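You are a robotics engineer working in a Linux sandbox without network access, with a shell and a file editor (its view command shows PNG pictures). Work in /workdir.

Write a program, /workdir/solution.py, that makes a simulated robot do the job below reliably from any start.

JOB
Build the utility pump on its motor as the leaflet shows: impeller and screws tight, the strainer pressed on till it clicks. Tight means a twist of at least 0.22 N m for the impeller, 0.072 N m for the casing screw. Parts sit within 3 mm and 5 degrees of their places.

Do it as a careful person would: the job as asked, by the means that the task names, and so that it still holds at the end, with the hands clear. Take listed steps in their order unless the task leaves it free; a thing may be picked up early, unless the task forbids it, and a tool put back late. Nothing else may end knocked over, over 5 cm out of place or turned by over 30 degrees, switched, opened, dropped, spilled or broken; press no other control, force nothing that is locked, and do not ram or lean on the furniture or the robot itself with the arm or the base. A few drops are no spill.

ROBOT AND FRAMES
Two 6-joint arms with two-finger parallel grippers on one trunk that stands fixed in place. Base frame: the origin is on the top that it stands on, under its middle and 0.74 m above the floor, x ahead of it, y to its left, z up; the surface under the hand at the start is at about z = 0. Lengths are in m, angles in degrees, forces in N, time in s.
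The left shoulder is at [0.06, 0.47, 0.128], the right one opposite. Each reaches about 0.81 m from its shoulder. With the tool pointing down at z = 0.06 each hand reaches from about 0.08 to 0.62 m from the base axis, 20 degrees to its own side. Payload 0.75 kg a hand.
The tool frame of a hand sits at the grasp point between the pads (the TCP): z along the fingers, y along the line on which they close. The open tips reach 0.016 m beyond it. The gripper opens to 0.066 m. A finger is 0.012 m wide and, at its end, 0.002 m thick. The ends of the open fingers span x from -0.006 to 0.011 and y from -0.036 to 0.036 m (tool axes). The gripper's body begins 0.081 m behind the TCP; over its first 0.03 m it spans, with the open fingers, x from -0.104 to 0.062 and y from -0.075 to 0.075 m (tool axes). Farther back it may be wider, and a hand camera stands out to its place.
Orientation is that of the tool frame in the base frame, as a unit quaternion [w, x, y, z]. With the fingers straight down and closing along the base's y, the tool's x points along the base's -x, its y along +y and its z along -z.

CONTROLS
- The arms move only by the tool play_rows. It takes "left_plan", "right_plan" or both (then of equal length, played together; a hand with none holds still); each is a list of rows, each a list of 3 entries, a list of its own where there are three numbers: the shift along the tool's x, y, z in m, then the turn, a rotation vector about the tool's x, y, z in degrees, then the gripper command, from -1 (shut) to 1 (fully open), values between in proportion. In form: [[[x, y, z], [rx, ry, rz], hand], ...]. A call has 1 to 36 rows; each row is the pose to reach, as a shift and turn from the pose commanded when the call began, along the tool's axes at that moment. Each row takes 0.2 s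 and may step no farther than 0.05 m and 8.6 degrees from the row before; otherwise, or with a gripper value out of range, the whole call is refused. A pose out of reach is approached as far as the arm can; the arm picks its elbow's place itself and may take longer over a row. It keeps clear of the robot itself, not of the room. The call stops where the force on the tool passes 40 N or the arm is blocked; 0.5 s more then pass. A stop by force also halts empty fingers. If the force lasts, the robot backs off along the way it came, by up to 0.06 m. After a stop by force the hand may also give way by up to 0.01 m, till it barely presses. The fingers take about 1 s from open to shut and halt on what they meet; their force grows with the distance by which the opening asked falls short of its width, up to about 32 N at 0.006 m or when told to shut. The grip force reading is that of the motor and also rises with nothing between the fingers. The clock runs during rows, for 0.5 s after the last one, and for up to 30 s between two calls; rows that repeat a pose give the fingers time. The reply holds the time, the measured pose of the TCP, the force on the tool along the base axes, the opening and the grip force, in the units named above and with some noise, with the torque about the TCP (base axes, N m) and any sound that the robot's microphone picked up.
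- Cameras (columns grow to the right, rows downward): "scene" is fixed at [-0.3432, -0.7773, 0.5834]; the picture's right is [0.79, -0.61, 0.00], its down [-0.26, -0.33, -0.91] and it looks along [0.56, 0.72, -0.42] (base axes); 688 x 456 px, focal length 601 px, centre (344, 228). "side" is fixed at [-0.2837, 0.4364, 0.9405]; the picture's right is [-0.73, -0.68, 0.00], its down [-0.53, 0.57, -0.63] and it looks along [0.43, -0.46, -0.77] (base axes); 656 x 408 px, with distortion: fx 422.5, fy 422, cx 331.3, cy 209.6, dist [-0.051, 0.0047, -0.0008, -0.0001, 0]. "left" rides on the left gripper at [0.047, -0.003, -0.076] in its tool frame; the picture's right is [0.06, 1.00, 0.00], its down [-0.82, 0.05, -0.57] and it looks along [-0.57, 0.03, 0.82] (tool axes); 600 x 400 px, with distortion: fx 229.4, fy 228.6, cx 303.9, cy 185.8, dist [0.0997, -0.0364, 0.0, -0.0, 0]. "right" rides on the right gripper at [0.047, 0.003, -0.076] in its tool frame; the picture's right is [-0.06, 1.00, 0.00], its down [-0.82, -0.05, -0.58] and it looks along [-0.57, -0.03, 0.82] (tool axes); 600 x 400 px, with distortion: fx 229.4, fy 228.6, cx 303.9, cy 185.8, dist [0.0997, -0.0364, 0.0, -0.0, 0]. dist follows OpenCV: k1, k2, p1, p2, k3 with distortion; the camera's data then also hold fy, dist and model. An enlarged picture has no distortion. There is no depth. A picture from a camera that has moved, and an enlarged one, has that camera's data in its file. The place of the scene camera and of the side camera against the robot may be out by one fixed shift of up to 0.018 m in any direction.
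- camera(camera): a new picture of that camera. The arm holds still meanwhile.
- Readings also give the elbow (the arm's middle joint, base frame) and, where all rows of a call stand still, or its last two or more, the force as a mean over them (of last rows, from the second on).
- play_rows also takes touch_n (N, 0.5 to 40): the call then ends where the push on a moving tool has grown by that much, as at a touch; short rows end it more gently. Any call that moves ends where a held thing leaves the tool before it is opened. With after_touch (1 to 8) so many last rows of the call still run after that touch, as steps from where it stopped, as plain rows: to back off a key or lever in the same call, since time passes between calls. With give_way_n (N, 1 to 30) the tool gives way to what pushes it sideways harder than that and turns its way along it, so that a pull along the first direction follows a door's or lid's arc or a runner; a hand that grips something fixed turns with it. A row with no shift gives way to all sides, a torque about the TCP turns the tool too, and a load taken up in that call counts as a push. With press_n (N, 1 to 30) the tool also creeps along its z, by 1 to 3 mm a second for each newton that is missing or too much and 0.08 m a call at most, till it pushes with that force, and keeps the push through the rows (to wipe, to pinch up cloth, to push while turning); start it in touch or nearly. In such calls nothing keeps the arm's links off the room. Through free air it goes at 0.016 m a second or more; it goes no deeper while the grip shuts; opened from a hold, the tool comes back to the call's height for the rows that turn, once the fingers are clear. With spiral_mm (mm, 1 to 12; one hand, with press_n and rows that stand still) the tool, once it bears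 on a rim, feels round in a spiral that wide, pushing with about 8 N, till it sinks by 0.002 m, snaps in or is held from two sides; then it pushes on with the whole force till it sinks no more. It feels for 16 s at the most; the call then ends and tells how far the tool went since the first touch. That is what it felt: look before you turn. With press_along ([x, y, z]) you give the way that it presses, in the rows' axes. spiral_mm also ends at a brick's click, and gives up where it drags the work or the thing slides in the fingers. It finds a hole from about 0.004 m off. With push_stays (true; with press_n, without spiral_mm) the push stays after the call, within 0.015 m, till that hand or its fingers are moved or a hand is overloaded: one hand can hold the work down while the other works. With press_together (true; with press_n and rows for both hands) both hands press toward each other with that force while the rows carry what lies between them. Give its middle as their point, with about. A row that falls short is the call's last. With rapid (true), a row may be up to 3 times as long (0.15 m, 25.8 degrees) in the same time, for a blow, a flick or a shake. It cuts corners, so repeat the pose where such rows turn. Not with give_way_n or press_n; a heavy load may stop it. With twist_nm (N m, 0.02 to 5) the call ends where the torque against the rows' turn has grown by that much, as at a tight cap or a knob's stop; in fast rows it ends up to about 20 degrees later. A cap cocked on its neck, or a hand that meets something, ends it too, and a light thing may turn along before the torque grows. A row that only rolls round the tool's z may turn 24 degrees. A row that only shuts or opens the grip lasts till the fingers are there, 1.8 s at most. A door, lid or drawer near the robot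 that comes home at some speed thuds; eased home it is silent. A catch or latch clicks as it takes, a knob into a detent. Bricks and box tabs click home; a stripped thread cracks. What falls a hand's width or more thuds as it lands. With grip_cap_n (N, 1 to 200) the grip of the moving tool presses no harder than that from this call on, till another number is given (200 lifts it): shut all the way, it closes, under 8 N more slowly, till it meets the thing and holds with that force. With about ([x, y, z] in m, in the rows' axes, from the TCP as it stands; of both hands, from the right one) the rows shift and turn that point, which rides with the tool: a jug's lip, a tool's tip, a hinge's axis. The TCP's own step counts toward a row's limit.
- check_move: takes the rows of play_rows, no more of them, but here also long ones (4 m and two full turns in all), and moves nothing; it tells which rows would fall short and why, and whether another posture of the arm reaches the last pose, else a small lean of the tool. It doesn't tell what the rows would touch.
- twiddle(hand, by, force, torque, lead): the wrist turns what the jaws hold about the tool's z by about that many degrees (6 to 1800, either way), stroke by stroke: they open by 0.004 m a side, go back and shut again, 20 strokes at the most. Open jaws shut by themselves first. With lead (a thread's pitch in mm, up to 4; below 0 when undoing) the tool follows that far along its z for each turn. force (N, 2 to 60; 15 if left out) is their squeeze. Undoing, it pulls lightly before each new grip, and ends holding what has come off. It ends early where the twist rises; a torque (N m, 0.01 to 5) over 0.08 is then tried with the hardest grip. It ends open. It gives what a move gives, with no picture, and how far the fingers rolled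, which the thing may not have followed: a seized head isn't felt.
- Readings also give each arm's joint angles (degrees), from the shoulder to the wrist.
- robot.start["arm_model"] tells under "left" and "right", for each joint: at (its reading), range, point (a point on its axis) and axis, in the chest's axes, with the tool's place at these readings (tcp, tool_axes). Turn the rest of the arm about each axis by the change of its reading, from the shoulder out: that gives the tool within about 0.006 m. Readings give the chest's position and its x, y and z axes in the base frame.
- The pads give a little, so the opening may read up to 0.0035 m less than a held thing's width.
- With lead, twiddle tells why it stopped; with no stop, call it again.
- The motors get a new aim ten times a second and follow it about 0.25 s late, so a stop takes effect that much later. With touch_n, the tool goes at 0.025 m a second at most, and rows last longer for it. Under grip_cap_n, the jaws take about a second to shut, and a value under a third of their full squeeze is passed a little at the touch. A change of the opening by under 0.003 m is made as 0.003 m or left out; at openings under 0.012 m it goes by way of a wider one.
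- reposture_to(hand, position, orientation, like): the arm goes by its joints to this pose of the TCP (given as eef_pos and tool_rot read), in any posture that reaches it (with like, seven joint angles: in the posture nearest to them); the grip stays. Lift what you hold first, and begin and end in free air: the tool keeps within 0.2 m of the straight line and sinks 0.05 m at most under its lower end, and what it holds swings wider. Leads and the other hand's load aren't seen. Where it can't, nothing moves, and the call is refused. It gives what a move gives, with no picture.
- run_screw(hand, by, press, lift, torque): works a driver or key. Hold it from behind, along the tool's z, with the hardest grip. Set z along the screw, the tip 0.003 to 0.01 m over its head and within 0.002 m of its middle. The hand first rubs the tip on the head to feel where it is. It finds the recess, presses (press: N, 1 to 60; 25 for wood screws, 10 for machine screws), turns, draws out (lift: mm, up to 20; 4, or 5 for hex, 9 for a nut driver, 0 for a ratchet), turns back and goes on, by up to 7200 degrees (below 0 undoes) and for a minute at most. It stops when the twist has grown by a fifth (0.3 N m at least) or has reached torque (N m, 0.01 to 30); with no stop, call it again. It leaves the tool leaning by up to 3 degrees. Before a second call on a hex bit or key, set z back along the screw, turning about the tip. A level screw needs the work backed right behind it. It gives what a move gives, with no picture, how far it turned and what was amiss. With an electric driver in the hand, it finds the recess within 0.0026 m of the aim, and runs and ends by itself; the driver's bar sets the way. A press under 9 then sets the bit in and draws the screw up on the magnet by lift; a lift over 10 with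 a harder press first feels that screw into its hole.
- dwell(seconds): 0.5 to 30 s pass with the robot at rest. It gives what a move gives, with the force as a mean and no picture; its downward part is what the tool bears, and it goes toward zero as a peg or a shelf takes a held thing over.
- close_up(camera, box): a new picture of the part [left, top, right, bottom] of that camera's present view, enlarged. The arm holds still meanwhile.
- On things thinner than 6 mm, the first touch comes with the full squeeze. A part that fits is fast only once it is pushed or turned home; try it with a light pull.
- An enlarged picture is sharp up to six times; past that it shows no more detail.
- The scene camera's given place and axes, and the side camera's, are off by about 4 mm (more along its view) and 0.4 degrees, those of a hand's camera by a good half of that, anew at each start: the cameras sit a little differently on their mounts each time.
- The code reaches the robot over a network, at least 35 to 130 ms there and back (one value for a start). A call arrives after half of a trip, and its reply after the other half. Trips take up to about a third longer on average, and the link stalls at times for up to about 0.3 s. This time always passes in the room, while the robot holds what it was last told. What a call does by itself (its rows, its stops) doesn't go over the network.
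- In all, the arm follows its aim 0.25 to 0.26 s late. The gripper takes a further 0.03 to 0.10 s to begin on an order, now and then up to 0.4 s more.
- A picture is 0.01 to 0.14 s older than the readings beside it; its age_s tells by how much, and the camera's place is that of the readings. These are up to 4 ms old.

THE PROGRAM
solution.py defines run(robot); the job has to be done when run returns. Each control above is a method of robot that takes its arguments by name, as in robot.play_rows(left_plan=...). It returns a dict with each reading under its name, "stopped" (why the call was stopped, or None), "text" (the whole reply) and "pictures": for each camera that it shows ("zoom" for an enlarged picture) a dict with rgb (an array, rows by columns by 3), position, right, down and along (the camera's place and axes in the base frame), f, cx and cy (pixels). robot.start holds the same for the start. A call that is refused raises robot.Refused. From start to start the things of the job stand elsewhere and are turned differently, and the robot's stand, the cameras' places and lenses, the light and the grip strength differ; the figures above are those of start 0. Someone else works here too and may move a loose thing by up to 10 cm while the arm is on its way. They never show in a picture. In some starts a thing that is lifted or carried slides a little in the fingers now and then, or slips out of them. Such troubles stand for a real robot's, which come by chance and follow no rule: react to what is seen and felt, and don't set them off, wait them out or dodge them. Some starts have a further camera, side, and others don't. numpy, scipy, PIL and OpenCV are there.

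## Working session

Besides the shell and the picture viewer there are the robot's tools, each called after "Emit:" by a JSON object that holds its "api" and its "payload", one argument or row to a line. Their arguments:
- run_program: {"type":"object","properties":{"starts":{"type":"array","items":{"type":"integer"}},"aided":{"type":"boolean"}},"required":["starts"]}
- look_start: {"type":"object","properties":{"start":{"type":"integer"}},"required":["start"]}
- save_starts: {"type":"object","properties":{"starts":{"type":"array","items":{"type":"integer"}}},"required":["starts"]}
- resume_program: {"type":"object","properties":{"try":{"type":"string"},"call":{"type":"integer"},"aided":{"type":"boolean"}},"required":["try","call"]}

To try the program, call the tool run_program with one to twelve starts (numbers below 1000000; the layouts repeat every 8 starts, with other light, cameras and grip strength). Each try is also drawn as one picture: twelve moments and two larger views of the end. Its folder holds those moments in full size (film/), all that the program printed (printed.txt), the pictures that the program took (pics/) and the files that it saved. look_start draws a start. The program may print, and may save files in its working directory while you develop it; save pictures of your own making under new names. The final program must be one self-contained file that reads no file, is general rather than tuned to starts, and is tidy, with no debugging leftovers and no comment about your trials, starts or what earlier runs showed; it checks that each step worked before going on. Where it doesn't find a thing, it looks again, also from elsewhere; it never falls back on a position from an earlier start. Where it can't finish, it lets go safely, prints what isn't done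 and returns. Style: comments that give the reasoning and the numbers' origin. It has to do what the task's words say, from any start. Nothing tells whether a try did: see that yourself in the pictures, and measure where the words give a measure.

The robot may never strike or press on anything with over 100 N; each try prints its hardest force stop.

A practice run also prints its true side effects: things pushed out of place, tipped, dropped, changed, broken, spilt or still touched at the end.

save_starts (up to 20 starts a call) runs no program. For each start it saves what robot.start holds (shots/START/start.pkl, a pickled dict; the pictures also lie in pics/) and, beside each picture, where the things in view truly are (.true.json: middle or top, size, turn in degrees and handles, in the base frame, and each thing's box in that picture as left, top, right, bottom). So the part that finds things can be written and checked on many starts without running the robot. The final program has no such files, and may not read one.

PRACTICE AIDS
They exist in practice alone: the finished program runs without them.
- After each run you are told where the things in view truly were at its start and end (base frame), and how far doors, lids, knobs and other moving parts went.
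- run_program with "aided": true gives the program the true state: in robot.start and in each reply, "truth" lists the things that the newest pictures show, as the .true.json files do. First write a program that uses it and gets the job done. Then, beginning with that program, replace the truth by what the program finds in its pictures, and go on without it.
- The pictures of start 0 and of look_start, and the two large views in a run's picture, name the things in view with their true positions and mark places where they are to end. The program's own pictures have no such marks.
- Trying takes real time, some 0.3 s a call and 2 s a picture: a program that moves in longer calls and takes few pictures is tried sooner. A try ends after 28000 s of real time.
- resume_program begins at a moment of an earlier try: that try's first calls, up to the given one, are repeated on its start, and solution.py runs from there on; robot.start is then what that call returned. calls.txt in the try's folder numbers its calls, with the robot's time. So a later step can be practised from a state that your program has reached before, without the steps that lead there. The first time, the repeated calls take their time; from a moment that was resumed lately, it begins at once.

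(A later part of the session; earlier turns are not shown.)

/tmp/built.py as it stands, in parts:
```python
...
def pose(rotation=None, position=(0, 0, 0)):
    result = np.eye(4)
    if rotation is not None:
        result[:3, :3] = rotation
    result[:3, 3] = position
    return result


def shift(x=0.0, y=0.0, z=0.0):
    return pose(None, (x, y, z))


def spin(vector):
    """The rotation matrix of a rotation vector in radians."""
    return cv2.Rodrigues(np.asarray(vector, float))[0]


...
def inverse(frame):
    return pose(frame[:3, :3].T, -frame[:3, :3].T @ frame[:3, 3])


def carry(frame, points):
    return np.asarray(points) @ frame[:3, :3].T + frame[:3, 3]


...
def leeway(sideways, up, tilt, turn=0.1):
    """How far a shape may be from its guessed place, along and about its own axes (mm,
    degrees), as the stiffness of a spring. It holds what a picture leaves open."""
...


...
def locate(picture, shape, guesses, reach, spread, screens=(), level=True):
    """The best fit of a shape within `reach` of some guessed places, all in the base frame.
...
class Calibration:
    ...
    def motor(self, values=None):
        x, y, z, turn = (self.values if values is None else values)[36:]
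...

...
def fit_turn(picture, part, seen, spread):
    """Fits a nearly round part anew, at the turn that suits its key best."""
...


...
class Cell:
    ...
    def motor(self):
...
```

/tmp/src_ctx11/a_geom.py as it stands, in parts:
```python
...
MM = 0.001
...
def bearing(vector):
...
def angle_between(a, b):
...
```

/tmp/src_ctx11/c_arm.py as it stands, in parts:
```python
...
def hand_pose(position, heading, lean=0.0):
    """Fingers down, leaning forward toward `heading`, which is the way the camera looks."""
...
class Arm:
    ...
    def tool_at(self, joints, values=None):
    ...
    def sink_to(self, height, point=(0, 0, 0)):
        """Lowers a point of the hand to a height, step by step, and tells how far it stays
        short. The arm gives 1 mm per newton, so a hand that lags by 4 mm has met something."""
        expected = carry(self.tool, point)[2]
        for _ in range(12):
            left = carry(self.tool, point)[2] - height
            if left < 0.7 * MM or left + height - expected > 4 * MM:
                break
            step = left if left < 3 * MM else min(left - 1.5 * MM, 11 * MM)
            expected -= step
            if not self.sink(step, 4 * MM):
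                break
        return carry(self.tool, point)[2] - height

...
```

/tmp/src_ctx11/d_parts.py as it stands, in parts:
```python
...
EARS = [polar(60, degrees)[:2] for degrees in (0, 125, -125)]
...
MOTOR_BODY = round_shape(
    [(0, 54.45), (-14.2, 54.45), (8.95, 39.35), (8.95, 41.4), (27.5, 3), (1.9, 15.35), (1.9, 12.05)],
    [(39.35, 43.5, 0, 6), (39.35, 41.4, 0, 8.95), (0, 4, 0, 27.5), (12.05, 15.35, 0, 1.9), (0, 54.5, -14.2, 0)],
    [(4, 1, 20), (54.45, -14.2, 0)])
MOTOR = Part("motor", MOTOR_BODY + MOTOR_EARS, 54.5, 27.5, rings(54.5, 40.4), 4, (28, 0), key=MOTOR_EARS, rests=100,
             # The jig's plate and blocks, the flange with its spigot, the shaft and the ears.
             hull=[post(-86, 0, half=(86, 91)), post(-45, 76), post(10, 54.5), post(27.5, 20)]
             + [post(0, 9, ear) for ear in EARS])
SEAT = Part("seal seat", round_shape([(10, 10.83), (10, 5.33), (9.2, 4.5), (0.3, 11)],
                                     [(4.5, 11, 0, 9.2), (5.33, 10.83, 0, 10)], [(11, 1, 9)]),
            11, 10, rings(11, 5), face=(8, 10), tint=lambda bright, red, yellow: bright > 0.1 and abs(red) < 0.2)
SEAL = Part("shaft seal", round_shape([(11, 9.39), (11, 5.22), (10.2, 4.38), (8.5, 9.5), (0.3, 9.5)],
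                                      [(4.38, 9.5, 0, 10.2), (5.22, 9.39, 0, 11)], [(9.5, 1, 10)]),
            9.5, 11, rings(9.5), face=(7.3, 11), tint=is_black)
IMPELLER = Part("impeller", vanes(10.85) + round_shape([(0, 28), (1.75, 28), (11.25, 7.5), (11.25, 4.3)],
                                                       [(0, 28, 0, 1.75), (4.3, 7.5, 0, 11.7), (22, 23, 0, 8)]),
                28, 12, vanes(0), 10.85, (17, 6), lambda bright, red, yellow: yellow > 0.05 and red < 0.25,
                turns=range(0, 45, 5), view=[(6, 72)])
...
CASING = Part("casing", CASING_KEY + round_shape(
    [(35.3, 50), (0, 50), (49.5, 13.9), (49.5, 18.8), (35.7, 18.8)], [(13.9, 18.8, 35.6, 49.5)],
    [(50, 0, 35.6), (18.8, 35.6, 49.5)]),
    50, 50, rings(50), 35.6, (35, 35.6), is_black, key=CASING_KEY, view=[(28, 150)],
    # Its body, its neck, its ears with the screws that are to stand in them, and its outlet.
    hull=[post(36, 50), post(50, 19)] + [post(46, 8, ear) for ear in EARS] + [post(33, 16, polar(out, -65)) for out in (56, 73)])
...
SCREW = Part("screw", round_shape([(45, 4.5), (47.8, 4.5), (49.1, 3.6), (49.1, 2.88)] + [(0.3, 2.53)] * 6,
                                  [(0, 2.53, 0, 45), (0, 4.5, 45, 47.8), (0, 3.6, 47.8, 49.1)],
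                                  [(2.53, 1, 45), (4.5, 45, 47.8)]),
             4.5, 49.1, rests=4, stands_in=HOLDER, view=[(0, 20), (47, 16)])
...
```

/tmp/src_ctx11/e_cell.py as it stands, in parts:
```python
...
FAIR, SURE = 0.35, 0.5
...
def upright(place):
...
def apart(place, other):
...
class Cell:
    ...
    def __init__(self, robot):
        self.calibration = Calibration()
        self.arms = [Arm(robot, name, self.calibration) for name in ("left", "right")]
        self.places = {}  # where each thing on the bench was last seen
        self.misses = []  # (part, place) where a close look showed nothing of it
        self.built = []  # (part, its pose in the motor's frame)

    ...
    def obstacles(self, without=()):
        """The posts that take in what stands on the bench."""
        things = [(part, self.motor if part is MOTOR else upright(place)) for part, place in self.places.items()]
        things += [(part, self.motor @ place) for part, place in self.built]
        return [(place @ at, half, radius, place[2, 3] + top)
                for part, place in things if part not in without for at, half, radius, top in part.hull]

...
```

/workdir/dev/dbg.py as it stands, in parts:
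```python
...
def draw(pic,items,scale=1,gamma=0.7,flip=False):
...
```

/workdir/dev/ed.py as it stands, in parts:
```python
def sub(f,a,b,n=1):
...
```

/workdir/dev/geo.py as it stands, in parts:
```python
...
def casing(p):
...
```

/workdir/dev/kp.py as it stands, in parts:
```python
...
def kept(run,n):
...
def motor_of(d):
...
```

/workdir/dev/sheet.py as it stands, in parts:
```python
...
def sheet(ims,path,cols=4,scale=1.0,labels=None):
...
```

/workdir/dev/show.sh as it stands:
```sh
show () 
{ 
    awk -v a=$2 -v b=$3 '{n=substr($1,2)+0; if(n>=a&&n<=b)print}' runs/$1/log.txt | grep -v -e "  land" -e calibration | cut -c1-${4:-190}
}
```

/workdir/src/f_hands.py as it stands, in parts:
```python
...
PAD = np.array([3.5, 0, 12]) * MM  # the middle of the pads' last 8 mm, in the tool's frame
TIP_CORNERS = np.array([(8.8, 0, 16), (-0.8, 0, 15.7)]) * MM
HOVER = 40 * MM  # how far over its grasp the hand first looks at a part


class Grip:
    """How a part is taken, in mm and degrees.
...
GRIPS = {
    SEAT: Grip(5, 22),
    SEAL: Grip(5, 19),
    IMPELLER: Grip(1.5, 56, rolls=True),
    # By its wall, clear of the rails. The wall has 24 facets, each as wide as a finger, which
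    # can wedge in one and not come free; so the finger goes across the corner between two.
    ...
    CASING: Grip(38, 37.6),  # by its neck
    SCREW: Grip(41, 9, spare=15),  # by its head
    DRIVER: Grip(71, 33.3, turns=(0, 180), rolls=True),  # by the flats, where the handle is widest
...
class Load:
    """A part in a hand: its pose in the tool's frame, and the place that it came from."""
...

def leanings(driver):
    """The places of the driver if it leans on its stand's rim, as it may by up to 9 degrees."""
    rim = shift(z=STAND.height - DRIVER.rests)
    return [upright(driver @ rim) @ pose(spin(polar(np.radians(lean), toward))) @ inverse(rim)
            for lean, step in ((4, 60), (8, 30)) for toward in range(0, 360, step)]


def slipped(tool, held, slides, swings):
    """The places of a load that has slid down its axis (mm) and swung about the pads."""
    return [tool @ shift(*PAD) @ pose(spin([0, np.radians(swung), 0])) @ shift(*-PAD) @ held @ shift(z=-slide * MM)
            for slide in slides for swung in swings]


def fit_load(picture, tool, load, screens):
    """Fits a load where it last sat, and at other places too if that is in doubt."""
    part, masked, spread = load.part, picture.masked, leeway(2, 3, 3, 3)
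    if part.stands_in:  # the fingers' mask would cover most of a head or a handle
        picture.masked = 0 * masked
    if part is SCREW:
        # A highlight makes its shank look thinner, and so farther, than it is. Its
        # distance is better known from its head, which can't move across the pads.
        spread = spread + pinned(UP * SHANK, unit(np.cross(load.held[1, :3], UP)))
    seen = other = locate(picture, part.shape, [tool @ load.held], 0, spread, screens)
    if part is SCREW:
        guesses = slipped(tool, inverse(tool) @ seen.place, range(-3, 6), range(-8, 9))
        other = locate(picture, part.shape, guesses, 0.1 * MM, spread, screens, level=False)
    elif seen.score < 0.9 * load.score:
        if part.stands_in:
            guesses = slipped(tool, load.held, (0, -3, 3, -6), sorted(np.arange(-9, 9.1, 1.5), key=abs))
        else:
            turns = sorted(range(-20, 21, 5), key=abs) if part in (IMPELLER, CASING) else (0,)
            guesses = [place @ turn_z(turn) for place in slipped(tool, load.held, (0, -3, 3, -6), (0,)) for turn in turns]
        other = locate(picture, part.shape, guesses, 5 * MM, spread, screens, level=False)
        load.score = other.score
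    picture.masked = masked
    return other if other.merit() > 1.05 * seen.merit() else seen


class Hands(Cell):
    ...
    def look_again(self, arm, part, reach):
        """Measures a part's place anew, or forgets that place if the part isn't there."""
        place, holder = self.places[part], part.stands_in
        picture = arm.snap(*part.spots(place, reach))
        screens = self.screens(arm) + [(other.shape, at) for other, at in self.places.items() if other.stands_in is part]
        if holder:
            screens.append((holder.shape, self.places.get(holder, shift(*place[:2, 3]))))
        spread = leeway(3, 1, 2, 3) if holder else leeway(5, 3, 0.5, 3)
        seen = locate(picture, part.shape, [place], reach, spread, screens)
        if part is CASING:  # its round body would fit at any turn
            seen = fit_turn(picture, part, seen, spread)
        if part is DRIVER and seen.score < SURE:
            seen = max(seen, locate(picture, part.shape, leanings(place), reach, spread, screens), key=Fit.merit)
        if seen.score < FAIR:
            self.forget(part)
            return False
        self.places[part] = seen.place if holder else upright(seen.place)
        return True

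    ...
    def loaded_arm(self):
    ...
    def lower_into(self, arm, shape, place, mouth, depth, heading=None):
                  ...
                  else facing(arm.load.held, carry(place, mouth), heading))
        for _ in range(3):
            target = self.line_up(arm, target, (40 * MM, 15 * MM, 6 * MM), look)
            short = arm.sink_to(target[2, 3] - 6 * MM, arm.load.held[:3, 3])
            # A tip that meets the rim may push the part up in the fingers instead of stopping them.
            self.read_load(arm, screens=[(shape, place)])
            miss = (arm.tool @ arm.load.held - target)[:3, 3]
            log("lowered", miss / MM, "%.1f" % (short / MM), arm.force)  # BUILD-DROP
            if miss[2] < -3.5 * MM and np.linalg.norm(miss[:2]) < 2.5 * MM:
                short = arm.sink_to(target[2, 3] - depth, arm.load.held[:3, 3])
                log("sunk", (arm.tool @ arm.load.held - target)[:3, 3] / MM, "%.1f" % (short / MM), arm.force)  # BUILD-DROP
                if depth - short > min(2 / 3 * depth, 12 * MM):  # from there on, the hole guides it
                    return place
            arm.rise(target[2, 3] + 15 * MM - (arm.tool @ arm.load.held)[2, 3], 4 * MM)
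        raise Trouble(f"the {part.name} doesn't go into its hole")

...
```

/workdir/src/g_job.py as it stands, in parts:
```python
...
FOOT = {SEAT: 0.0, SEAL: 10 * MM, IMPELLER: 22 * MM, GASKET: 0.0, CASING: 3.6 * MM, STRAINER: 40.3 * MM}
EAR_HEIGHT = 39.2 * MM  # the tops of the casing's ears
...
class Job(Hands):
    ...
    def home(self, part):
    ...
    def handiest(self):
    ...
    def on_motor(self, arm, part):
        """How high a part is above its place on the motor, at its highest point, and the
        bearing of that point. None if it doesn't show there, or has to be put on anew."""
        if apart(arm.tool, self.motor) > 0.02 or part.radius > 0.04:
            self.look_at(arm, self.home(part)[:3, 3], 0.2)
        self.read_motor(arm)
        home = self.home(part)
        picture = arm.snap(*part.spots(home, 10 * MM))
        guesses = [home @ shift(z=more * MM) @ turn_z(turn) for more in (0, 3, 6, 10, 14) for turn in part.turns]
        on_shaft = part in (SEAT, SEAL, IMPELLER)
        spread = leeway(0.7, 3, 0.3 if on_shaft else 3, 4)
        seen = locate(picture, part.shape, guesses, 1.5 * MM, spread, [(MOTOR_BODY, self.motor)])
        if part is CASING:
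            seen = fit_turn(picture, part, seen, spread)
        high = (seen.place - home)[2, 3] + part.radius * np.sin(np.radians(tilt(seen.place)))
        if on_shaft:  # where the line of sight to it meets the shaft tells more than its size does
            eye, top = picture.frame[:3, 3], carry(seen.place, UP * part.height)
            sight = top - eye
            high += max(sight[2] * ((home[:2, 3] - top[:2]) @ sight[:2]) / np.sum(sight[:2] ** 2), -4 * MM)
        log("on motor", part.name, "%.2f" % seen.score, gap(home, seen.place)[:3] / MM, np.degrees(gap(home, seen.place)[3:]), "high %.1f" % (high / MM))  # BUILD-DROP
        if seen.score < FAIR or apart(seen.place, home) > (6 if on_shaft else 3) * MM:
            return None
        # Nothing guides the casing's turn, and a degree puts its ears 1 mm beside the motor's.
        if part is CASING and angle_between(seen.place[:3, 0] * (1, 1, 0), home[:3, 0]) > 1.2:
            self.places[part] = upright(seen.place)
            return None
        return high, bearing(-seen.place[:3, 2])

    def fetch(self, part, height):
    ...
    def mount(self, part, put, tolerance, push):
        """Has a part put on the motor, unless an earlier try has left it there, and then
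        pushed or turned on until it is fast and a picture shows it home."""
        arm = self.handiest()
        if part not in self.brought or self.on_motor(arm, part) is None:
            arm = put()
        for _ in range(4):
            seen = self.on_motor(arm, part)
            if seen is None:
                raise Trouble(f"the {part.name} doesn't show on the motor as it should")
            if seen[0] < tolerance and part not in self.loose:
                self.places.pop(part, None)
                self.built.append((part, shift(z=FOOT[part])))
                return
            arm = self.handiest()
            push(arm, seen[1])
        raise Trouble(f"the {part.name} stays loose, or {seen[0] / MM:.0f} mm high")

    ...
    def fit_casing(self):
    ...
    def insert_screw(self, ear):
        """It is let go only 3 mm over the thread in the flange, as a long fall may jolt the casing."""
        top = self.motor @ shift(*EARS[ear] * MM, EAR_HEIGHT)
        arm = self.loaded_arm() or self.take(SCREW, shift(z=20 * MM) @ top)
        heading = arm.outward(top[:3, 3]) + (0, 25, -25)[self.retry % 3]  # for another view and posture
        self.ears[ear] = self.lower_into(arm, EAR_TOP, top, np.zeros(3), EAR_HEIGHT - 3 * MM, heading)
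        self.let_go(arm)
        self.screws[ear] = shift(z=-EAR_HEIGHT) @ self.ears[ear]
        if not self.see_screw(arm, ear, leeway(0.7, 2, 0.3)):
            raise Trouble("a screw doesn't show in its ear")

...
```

View /workdir/v/a.png

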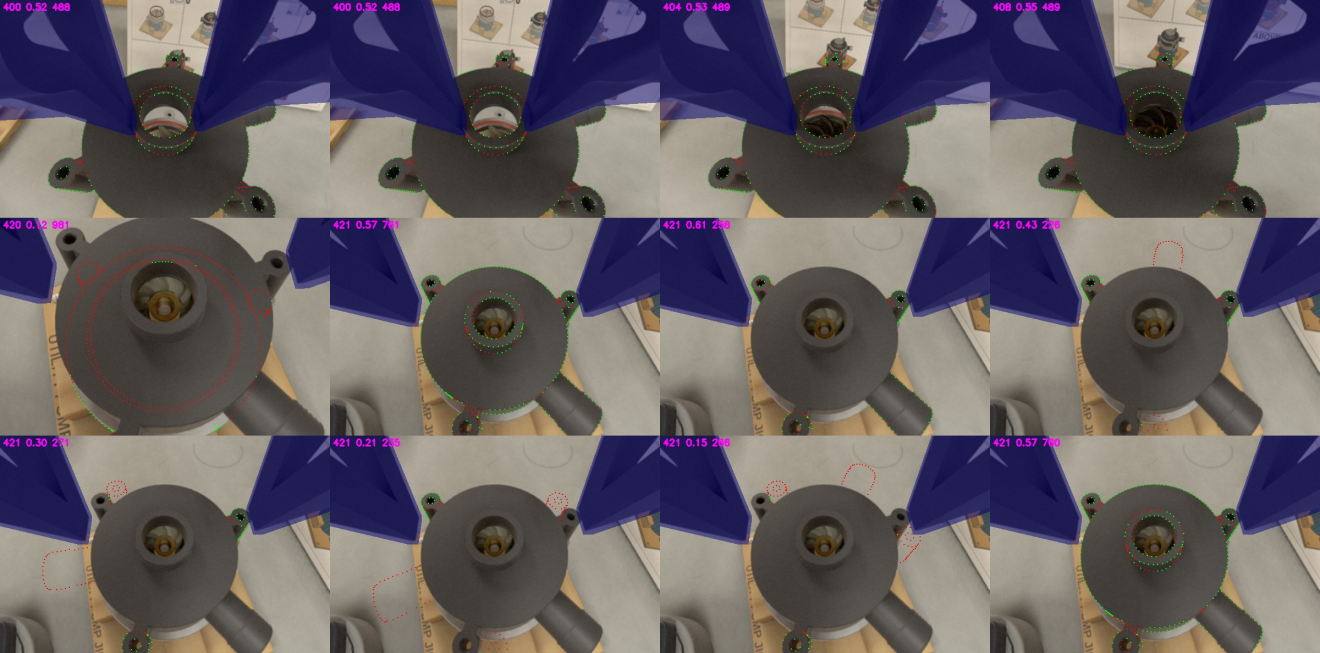

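```bash
cd /workdir; sed -n '/^def slide_search/,$p' src/b_vision.py; cat dev/kp.py; source dev/show.sh; awk '{n=substr($1,2)+0; if(n>=448&&n<=455)print}' runs/063_start82/log.txt | cut -c1-130; awk '$1>=450 && $1<=454' runs/063_start82/moves.txt | cut -c1-150;  awk '{n=substr($1,2)+0; if(n>=748&&n<=756)print}' runs/063_start74/log.txt | cut -c1-130; awk '$1>=751 && $1<=755' runs/063_start74/moves.txt | cut -c1-150
```

```text
def slide_search(picture, shape, guesses, reach, screens=(), keep=4, blur=1.6):
    """Slides the outline of each guessed place over the picture by up to `reach` (m). Gives
    the best matches as (share of the outline on edges, the guess, the ray to its origin)."""
    depth = np.linalg.norm(guesses[0][:3, 3])
    span = int(min(reach * picture.f / depth, picture.size.max()) / 2) + 1
    field = cv2.GaussianBlur(picture.edge_field(blur), (0, 0), 1.2)[::2, ::2]
    height, width = field.shape[:2]
    found = []
    for place in guesses:
        _, pixels, normals = picture.outline(shape, place, screens, anywhere=reach > 1)
        if len(pixels) < 8:
            continue
        cells = np.rint(pixels / 2).astype(int)
        low, size = cells.min(0), np.ptp(cells, axis=0) + 1
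        stencil = np.zeros((*size[::-1], 2), np.float32)
        np.add.at(stencil, tuple((cells - low).T[::-1]),
                  np.c_[normals[:, 0] ** 2 - normals[:, 1] ** 2, 2 * normals.prod(1)])
        padded = np.pad(field, ((size[1], size[1]), (size[0], size[0]), (0, 0)))
        first = np.maximum(low - span, -size) if reach < 1 else -size
        last = np.minimum(low + span, (width, height)) if reach < 1 else np.array([width, height])
        window = padded[first[1] + size[1]:last[1] + 2 * size[1], first[0] + size[0]:last[0] + 2 * size[0]]
        match = cv2.matchTemplate(window, stencil, cv2.TM_CCORR) / (len(pixels) + 10)
        for _ in range(2 if len(guesses) > 1 else keep):
            _, value, _, at = cv2.minMaxLoc(match)
            found.append((value, place, picture.ray(picture.pixel(place[:3, 3]) + 2 * (at + first - low))))
            cv2.circle(match, at, 3 if reach < 1 else int(size.min() / 3) + 2, -1.0, -1)
    found.sort(key=lambda entry: -entry[0])
    return found[:keep]


def locate(picture, shape, guesses, reach, spread, screens=(), level=True):
    """The best fit of a shape within `reach` of some guessed places, all in the base frame.

    With `level`, a match that lies to one side stays at the height of its guess. With a
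    reach of 0, the first guess is only refined.
    """
    eye = inverse(picture.frame)
    starts, screens = [eye @ guess for guess in guesses], [(screen, eye @ at) for screen, at in screens]
    best = fit(picture, shape, starts[0], spread, screens)
    for _, place, ray in slide_search(picture, shape, starts, reach, screens, 4, 2.0) if reach else ():
        axis = place[:3, 2] if level else unit(place[:3, 3])
        moved = pose(place[:3, :3], ray * (place[:3, 3] @ axis) / (ray @ axis))
        best = max(best, fit(picture, shape, moved, spread, screens), key=Fit.merit)
    show(picture, [(shape, best.place, screens)], "%.2f %d" % (best.score, best.count))  # BUILD-DROP
    best.place = picture.frame @ best.place
    log("    locate %.2f %d" % (best.score, best.count), gap(guesses[0], best.place)[:3] / MM, np.degrees(gap(guesses[0], best.place)[3:]))  # BUILD-DROP
    return best


def nearer_and_farther(picture, place, share):
    """A place at several distances along the camera's line of sight, 2 % apart."""
    sight = place[:3, 3] - picture.frame[:3, 3]
    return [shift(*sight * more) @ place for more in sorted(np.arange(-share, share + 0.01, 0.02), key=abs)]


def best_turn(picture, shape, place):
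    """Turns a shape about its axis to where most of its outline lies on edges. Two of three
    ears match at a wrong turn too, so the likeliest few are fitted and compared."""
    field = cv2.GaussianBlur(picture.edge_field(1.2), (0, 0), 1.5)
    sums = []
    for turn in range(360):
        _, pixels, normals = picture.outline(shape, inverse(picture.frame) @ place @ turn_z(turn))
        columns, rows = np.rint(pixels).astype(int).T
        doubled = np.c_[normals[:, 0] ** 2 - normals[:, 1] ** 2, 2 * normals.prod(1)]
        sums.append(np.sum(field[rows, columns] * doubled) / (len(pixels) + 20))
    peaks = [turn for turn in np.argsort(sums)[::-1] if sums[turn] >= np.take(sums, turn + np.arange(-6, 7), mode="wrap").max()]
    return max((locate(picture, shape, [place @ turn_z(turn)], 0, leeway(0.2, 0.2, 0.1, 2)) for turn in peaks[:5]),
               key=Fit.merit).place
import sys; sys.path[:0]=['/workdir/src','/workdir/dev']
import pickle,glob
from g_job import *
import b_vision,e_cell,f_hands,g_job,c_arm,a_log
a_log.STATE['file']='/tmp/kp.log'
for m in (b_vision,): m.show=lambda *a,**k:None
def kept(run,n):
    d=pickle.load(open(glob.glob('/workdir/runs/%s*/kept/%04d.pkl'%(run,n))[0],'rb'))
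    F=d['frame']
    p=Picture(dict(rgb=cv2.imdecode(d['png'],1),f=d['f'],cx=d['centre'][0]+.5,cy=d['centre'][1]+.5,position=F[:3,3],right=F[:3,0],down=F[:3,1],along=F[:3,2]))
    p.masked=np.unpackbits(d['masked'])[:p.masked.size].reshape(p.masked.shape); p.d=d; p.number=n
    return p
def motor_of(d):
    x,y,z,t=d['values'][36:]; return pose(spin(UP*t),(x,y,z))
[448 561s]   land [-0.73  1.12 -2.32] 0.40 [ 0.15  0.46 -0.54 -0.11  0.14  0.18] [ 0.3 -5.5  2.3]
[449 563s]   land [-0.49 -0.22 -2.95] 0.17 [ 0.1   0.37 -0.53 -0.09 -0.03  0.08] [ 0.5 -8.5  2.8]
[450 565s]   land [ 0.59  0.71 -1.42] 0.32 [ 0.09  0.2  -0.46 -0.14 -0.02  0.05] [1.2 1.  1.2]
[451 565s]     locate 0.62 303 [-1.12  0.97  0.06] [ 0.74  1.19 -0.  ]
[452 567s]   land [0.01 0.41 0.48] 0.25 [ 0.09  0.2  -0.46 -0.14 -0.02  0.05] [ 0.4 -5.1  3.3]
[453 567s]     locate 0.60 298 [-0.21  0.34 -0.09] [0.29 0.38 0.  ]
[454 568s] TROUBLE put the second screw in the fingers came down on the screw
450 left 6 93.883 43.337 51.765 2.822 66.321 0.110 93.617 44.566 51.796 2.747 66.759 -0.252 0.0240 1.2 1.0 1.2 -0.12 0.02 -0.14
452 left 6 93.948 42.096 54.315 2.669 63.612 0.208 93.757 42.977 54.697 2.525 63.650 -0.239 0.0240 0.4 -5.1 3.3 0.14 -0.11 -0.15
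454 left 3 93.948 42.520 55.659 2.661 61.844 0.228 93.734 43.053 55.815 2.630 62.107 0.218 0.0240 -0.6 -4.2 2.0 0.12 -0.07 -0.12
[750 909s] approach screwdriver left lean 0 turn 11
[751 909s]     locate 0.64 157 [-2.18  1.16 -0.38] [ 0.61  1.62 -0.37]
[752 911s]   land [ 0.89  1.01 -3.77] 0.47 [ 0.01  0.29 -0.61 -0.08  0.15 -0.12] [ 3.9 -8.8  2.7]
[753 912s]   land [-0.25  0.02  1.73] 0.38 [ 0.13 -0.04 -0.58 -0.06 -0.01 -0.08] [ 2.4 -6.3  3.3]
[754 912s]     locate 0.63 193 [-0.15 -0.18 -1.01] [-0.02  0.17  0.48]
[755 914s] TROUBLE tighten the first screw the fingers came down on the screwdriver
752 left 6 70.823 39.067 52.769 4.748 83.234 -11.490 70.544 40.229 53.098 4.661 83.306 -11.710 0.0547 3.9 -8.8 2.7 0.11 -0.03 -0.12
753 left 6 70.941 38.735 52.799 4.761 83.077 -11.458 70.670 39.453 53.458 4.719 82.893 -11.751 0.0547 2.4 -6.3 3.3 0.14 -0.06 -0.05
755 left 3 70.941 38.936 54.544 4.768 81.132 -11.521 70.701 39.469 54.632 4.654 81.338 -11.576 0.0547 1.2 -2.4 3.8 0.1 -0.06 0.01
```

```bash
cd /workdir; python3 - <<'E'
import sys; sys.path.insert(0,'dev')
from ed import *
sub('c_arm.py','''        short. The arm gives 1 mm per newton, so a hand that lags by 4 mm has met something."""
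        expected = carry(self.tool, point)[2]
        for _ in range(12):
            left = carry(self.tool, point)[2] - height
            if left < 0.7 * MM or left + height - expected > 4 * MM:
                break
            step = left if left < 3 * MM else min(left - 1.5 * MM, 11 * MM)
            expected -= step
''','''        short. The arm gives 1 mm per newton, and friction alone may hold it 4 mm back; a
        hand that lags by more and doesn't get on has met something."""
        left = expected = carry(self.tool, point)[2] - height
        for _ in range(14):
            left, before = carry(self.tool, point)[2] - height, left
            lag = left - expected
            if left < 0.7 * MM or lag > (4 * MM if before - left < 1 * MM else 8 * MM):
                break
            step = left if left < 3 * MM else min(left - 1.5 * MM, 11 * MM if lag < 4 * MM else 3 * MM)
            expected -= step
''')
sub('g_job.py','''"""It is let go only 3 mm over the thread in the flange, as a long fall may jolt the casing."""''',
'''"""The screw is held until it stands in the flange's thread. Loose in its narrow
        ear, it may jam and spring out, or knock the casing off its spigot."""''')
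sub('g_job.py','np.zeros(3), EAR_HEIGHT - 3 * MM, heading)','np.zeros(3), EAR_HEIGHT + 2 * MM, heading)')
sub('f_hands.py','SCREW: Grip(41, 9, spare=15),  # by its head','SCREW: Grip(42, 9, spare=15),  # by its head, so high that the tips stay above the ear')
sub('f_hands.py','''            if miss[2] < -3.5 * MM and np.linalg.norm(miss[:2]) < 2.5 * MM:
''','''            # With its tip hidden, the part's lean is known to 4 degrees only.
            if miss[2] < -3.5 * MM and np.linalg.norm(miss[:2]) < 5 * MM:
''')
sub('f_hands.py','''def slipped(tool, held, slides, swings):
    """The places of a load that has slid down its axis (mm) and swung about the pads."""
    return [tool @ shift(*PAD) @ pose(spin([0, np.radians(swung), 0])) @ shift(*-PAD) @ held @ shift(z=-slide * MM)
            for slide in slides for swung in swings]''','''def slipped(tool, held, slides, swings, cants=(0,)):
    """The places of a load that has slid down its axis (mm), swung along the pads or canted between them."""
    return [tool @ shift(*PAD) @ pose(spin(np.radians([cant, swung, 0]))) @ shift(*-PAD) @ held @ shift(z=-slide * MM)
            for slide in slides for swung in swings for cant in cants]''')
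sub('f_hands.py','''range(-3, 6), range(-8, 9))
''','''range(-3, 6), range(-8, 9))
        if seen.score < 0.4:
            guesses += slipped(tool, load.held, (-2, 0, 2, 4), range(-8, 9, 2), (-7, -5, -3, -1.5, 1.5, 3, 5, 7))
''')
E
cat > /tmp/t5.py <<'E'
import sys; sys.path.insert(0,'/workdir/dev')
from kp import *
from sess import *
import time
class R: pass
c,n,_=pickle.load(open('/workdir/runs/063_start71/ck_s5.pkl','rb'))
arm=c.arms[1]
p=kept('063_start71',368); tool=arm.tool_at(p.d['joints'],p.d['values'])
held=inverse(hand_pose((0,0,0),0,8)); held=pose(held[:3,:3],np.array([10.5,0,57])*MM)
load=Load(SCREW,held,None,7.7*MM)
for k in (368,371,373,375,381,383,388,393):
    p=kept('063_start71',k); tool=arm.tool_at(p.d['joints'],p.d['values']); t=time.time()
    s=fit_load(p,tool,load,()); load.held=inverse(tool)@s.place
    print(k,'%.2f'%s.score,load.held[:3,3]/MM,np.degrees(load.held[:2,2]),'%.1fs'%(time.time()-t))
E
python3 /tmp/t5.py; ls runs/063_start75/kept | sed -n '/044[3-9]/,+3p' | head -5; source dev/show.sh; show 063_start75 444 470 150 | grep -v identify | head
```

```text
368 0.63 [ 9.58 -1.95 57.  ] [-7.1   2.59] 1.8s
371 0.50 [ 9.5  -1.98 57.  ] [-7.    2.65] 0.6s
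373 0.48 [ 9.64 -1.89 57.  ] [-7.18  2.53] 0.6s
375 0.46 [ 9.55 -2.   57.05] [-7.08  2.66] 0.6s
381 0.51 [ 9.51 -1.93 57.09] [-7.03  2.53] 0.6s
383 0.60 [ 9.42 -1.89 57.18] [-6.93  2.47] 0.6s
388 0.58 [ 9.29 -1.89 57.62] [-7.12  2.44] 0.5s
393 0.55 [ 9.2  -1.91 58.62] [-7.5   2.47] 0.4s
0449.pkl
0450.pkl
0453.pkl
0454.pkl
[449 553s]     locate 0.08 1084 [ 1.4  -6.36  3.67] [-0.1  -0.71 -0.25]
[450 553s]     locate 0.10 713 [ 1.36  2.82 -4.97] [1.37 2.81 0.56]
[450 553s]     locate 0.18 197 [ 0.01 -0.08 -0.  ] [ 0.01  0.01 -0.86]
[450 553s]     locate 0.17 206 [-0.01  0.01 -0.01] [ 0.   -0.   -0.01]
[450 553s]     locate 0.13 216 [ 0.12  0.08 -0.07] [-0.03  0.01 -0.35]
[450 553s]     locate 0.08 325 [ 0.02 -0.06  0.01] [ 0.01  0.   -0.47]
[450 553s]     locate 0.08 278 [-0.02 -0.11 -0.01] [0.01 0.   0.1 ]
[450 553s]     locate 0.14 679 [-2.92  0.16 -0.11] [ 0.19  1.15 -0.53]
[450 553s] on motor casing 0.14 [ 3.06  5.17 -5.11] [  -0.92    3.53 -124.82] high -2.5
[454 557s]     locate 0.19 744 [0.94 9.85 0.41] [ 0.    0.16 -1.58]
```

```bash
cd /workdir; cat > /tmp/t6.py <<'E'
import sys; sys.path.insert(0,'/workdir/dev')
from kp import *
from dbg import draw
import time
from sheet import sheet
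ims=[]
for run,k in (('063_start75',450),('063_start75',381),('063_start75',421)):
    p=kept(run,k); motor=motor_of(p.d); home=motor@shift(z=FOOT[CASING]); t=time.time()
    guesses=[home@shift(z=m*MM) for m in (0,3,6,10,14)]
    sp=leeway(5,3,4,4)
    s=locate(p,CASING.shape,guesses,25*MM,sp,[(MOTOR_BODY,motor)]); s=fit_turn(p,CASING,s,sp)
    print(k,'%.2f'%s.score,gap(home,s.place)[:3]/MM,np.degrees(gap(home,s.place)[3:]),'%.1f'%(time.time()-t))
    ims.append(draw(p,[(CASING.shape,inverse(p.frame)@s.place,[])],flip=True))
sheet(ims[:2],'/workdir/v/a.png',2,0.9)
E
python3 /tmp/t6.py
```

```text
450 0.64 [1.11 9.29 2.08] [-7.6   1.72  2.9 ] 0.9
381 0.17 [-5.46  0.57 -1.02] [  -0.77    0.45 -122.22] 1.0
421 0.57 [-0.31 -0.34  0.1 ] [0.26 0.06 2.88] 1.0
```

View /workdir/v/a.png

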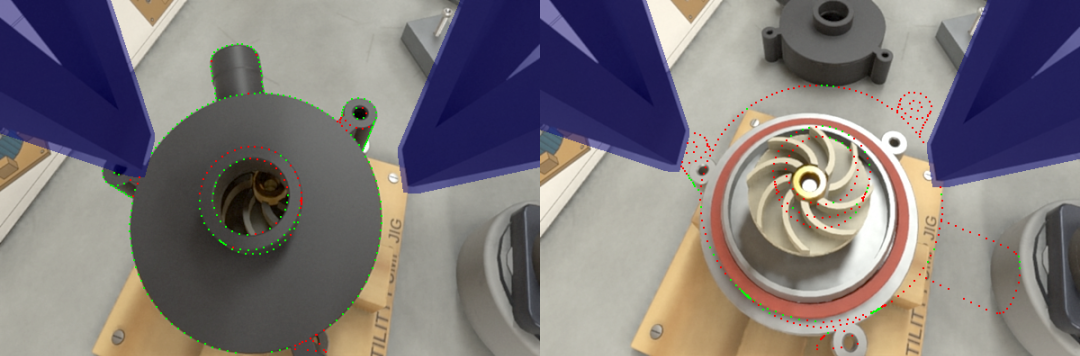

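```bash
cd /workdir; python3 - <<'E'
import sys; sys.path.insert(0,'dev')
from ed import *
sub('g_job.py','''        on_shaft = part in (SEAT, SEAL, IMPELLER)
        spread = leeway(0.7, 3, 0.3 if on_shaft else 3, 4)
        seen = locate(picture, part.shape, guesses, 1.5 * MM, spread, [(MOTOR_BODY, self.motor)])
        if part is CASING:
            seen = fit_turn(picture, part, seen, spread)
''','''        on_shaft, screens = part in (SEAT, SEAL, IMPELLER), [(MOTOR_BODY, self.motor)]
        if part is CASING:  # it may also lie askew on the spigot
            seen = fit_turn(picture, part, locate(picture, part.shape, guesses, 25 * MM, ASKEW, screens), ASKEW)
        else:
            seen = locate(picture, part.shape, guesses, 1.5 * MM, leeway(0.7, 3, 0.3 if on_shaft else 3, 4), screens)
''')
sub('g_job.py','''        if seen.score < FAIR or apart(seen.place, home) > (6 if on_shaft else 3) * MM:
            return None
        # Nothing guides the casing's turn, and a degree puts its ears 1 mm beside the motor's.
        if part is CASING and angle_between(seen.place[:3, 0] * (1, 1, 0), home[:3, 0]) > 1.2:
            self.places[part] = upright(seen.place)
            return None
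        return high, bearing(-seen.place[:3, 2])
''','''        fits = seen.score > FAIR and apart(seen.place, home) < (6 if on_shaft else 3) * MM
        if part is CASING and seen.score > FAIR:
            self.places[part] = as_gripped(part, seen.place)
            # Nothing guides its turn, and a degree puts its ears 1 mm beside the motor's.
            fits = fits and angle_between(seen.place[:3, 0] * (1, 1, 0), home[:3, 0]) < 1.2
        return (high, bearing(-seen.place[:3, 2])) if fits else None
''')
sub('g_job.py','''        arm = self.handiest()
        if part not in self.brought or''','''        arm = self.handiest()
        self.built.pop(part, None)
        if part not in self.brought or''')
sub('g_job.py','self.built.append((part, shift(z=FOOT[part])))','self.built[part] = shift(z=FOOT[part])')
sub('g_job.py','''        top = self.motor @ shift(*EARS[ear] * MM, EAR_HEIGHT)
''','''        if self.retry >= 3 and not self.loaded_arm():  # the trouble may lie with the casing
            self.fit_casing()
        top = self.motor @ shift(*EARS[ear] * MM, EAR_HEIGHT)
''')
sub('e_cell.py',"self.built = []  # (part, its pose in the motor's frame)","self.built = {}  # the parts on the motor, with poses in its frame")
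sub('e_cell.py','for part, place in self.built]','for part, place in self.built.items()]',2)
sub('f_hands.py','''HOVER = 40 * MM  # how far over its grasp the hand first looks at a part
''','''HOVER = 40 * MM  # how far over its grasp the hand first looks at a part
ASKEW = leeway(5, 3, 4, 4)  # for a part that doesn't lie on the level bench
''')
sub('f_hands.py','''def leanings(driver):''','''def as_gripped(part, place):
    """A tilted part's place, set upright about the height at which it is gripped."""
    rise = shift(z=GRIPS[part].tips if part in GRIPS else 0)
    return upright(place @ rise) @ inverse(rise)


def leanings(driver):''')
sub('f_hands.py','spread = leeway(3, 1, 2, 3) if holder else leeway(5, 3, 0.5, 3)','spread = leeway(3, 1, 2, 3) if holder else ASKEW if place[2, 3] > MOTOR.rests / 2 else leeway(5, 3, 0.5, 3)')
sub('f_hands.py','self.places[part] = seen.place if holder else upright(seen.place)','self.places[part] = seen.place if holder else as_gripped(part, seen.place)')
E
grep -n "built" src/*.py | cut -c1-160; sed -n '/^def leeway/,/^$/p' src/b_vision.py src/a_geom.py
```

```text
src/e_cell.py:69:        self.built = {}  # the parts on the motor, with poses in its frame
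src/e_cell.py:80:        things += [(part, self.motor @ place) for part, place in self.built.items()]
src/e_cell.py:180:        """What may hide other things from a hand's camera: the parts built on, and its load."""
src/e_cell.py:181:        built = [(part.shape, self.motor @ place) for part, place in self.built.items()]
src/e_cell.py:182:        return built + ([(arm.load.part.shape, arm.tool @ arm.load.held)] if arm.load else [])
src/g_job.py:8:# Where each part's foot belongs, above the motor's flange: measured on the built pump.
src/g_job.py:122:        self.built.pop(part, None)
src/g_job.py:131:                self.built[part] = shift(z=FOOT[part])
src/g_job.py:459:    print("Not done: " + ", ".join(name for name, _ in left) + "." if left else "The pump is built.")
def leeway(sideways, up, tilt, turn=0.1):
    """How far a shape may be from its guessed place, along and about its own axes (mm,
    degrees), as the stiffness of a spring. It holds what a picture leaves open."""
    return np.diag(1 / np.r_[np.array([sideways, sideways, up]) * MM, np.radians([tilt, tilt, turn])] ** 2)
```

```bash
cd /workdir; cat dev/stub.py; wc -l src/*.py; python3 dev/build.py; ls runs | tail -5
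```

```text
import sys; sys.path[:0]=['/workdir/src','/workdir/dev']
from drive import *
def run(robot):
    robot=Spy(robot); c=Job(robot); steps(c)
    83 src/a_geom.py
    38 src/a_log.py
   302 src/b_vision.py
   495 src/c_arm.py
   161 src/d_parts.py
   300 src/e_cell.py
   420 src/f_hands.py
   459 src/g_job.py
  2258 total
2192 lines; longest 132
068_start72
069_start72
070_start79
071_start79
072_start79
```

```bash
cd /workdir; cp dev/stub.py solution.py; cat dev/drive.py; cat dev/st.sh; cat dev/show.sh
```

```text
"""dev driver: runs the job's steps with logging and checkpoints"""
import sys; sys.path[:0]=['/workdir/src','/workdir/dev']
import traceback, time
from g_job import *
from sess import *
def tell(robot,names):
    if not robot.truth: return
    for t in robot.truth:
        if any(n in t['name'] for n in names): log('   TRUTH',t['name'],np.array(t['centre'])*1000,t['yaw'],t['tilt'],t['foot_top_z'])
KEY={1:['seat'],2:['shaft seal'],3:['impeller'],4:['casing gasket'],5:['volute'],8:['casing screw'],11:['casing screw'],12:['driver'],19:['casing screw','driver','volute'],20:['strainer']}
def steps(c,first=0,last=99):
    try:
        for i,(name,step) in enumerate(c.steps()):
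            if not first<=i<=last: continue
            log('=== STEP',i,name,'cpu %.0f'%time.process_time())
            ok=c.attempt(name,step)
            tell(STATE['robot'],KEY.get(i,[]))
            if not ok: print('FAILED step',i); break
            save(c,'s%d'%i)
        c.withdraw()
    except Exception:
        log(traceback.format_exc()); print('CRASH in step',i,traceback.format_exc()[-300:]); return
    log('=== END',ok,'cpu %.0f'%time.process_time())
#!/bin/bash
# summary of a run: dev/st.sh 046
for d in /workdir/runs/$1_*; do echo "## $(basename $d) $(grep -c . $d/log.txt) $(grep -e '=== ' $d/log.txt | tail -1 | cut -c1-70)"; grep -h -e TROUBLE -e STOPPED -e Error $d/log.txt | cut -c1-${2:-170} | head -${3:-8}; done
show () 
{ 
    awk -v a=$2 -v b=$3 '{n=substr($1,2)+0; if(n>=a&&n<=b)print}' runs/$1/log.txt | grep -v -e "  land" -e calibration | cut -c1-${4:-190}
}
```

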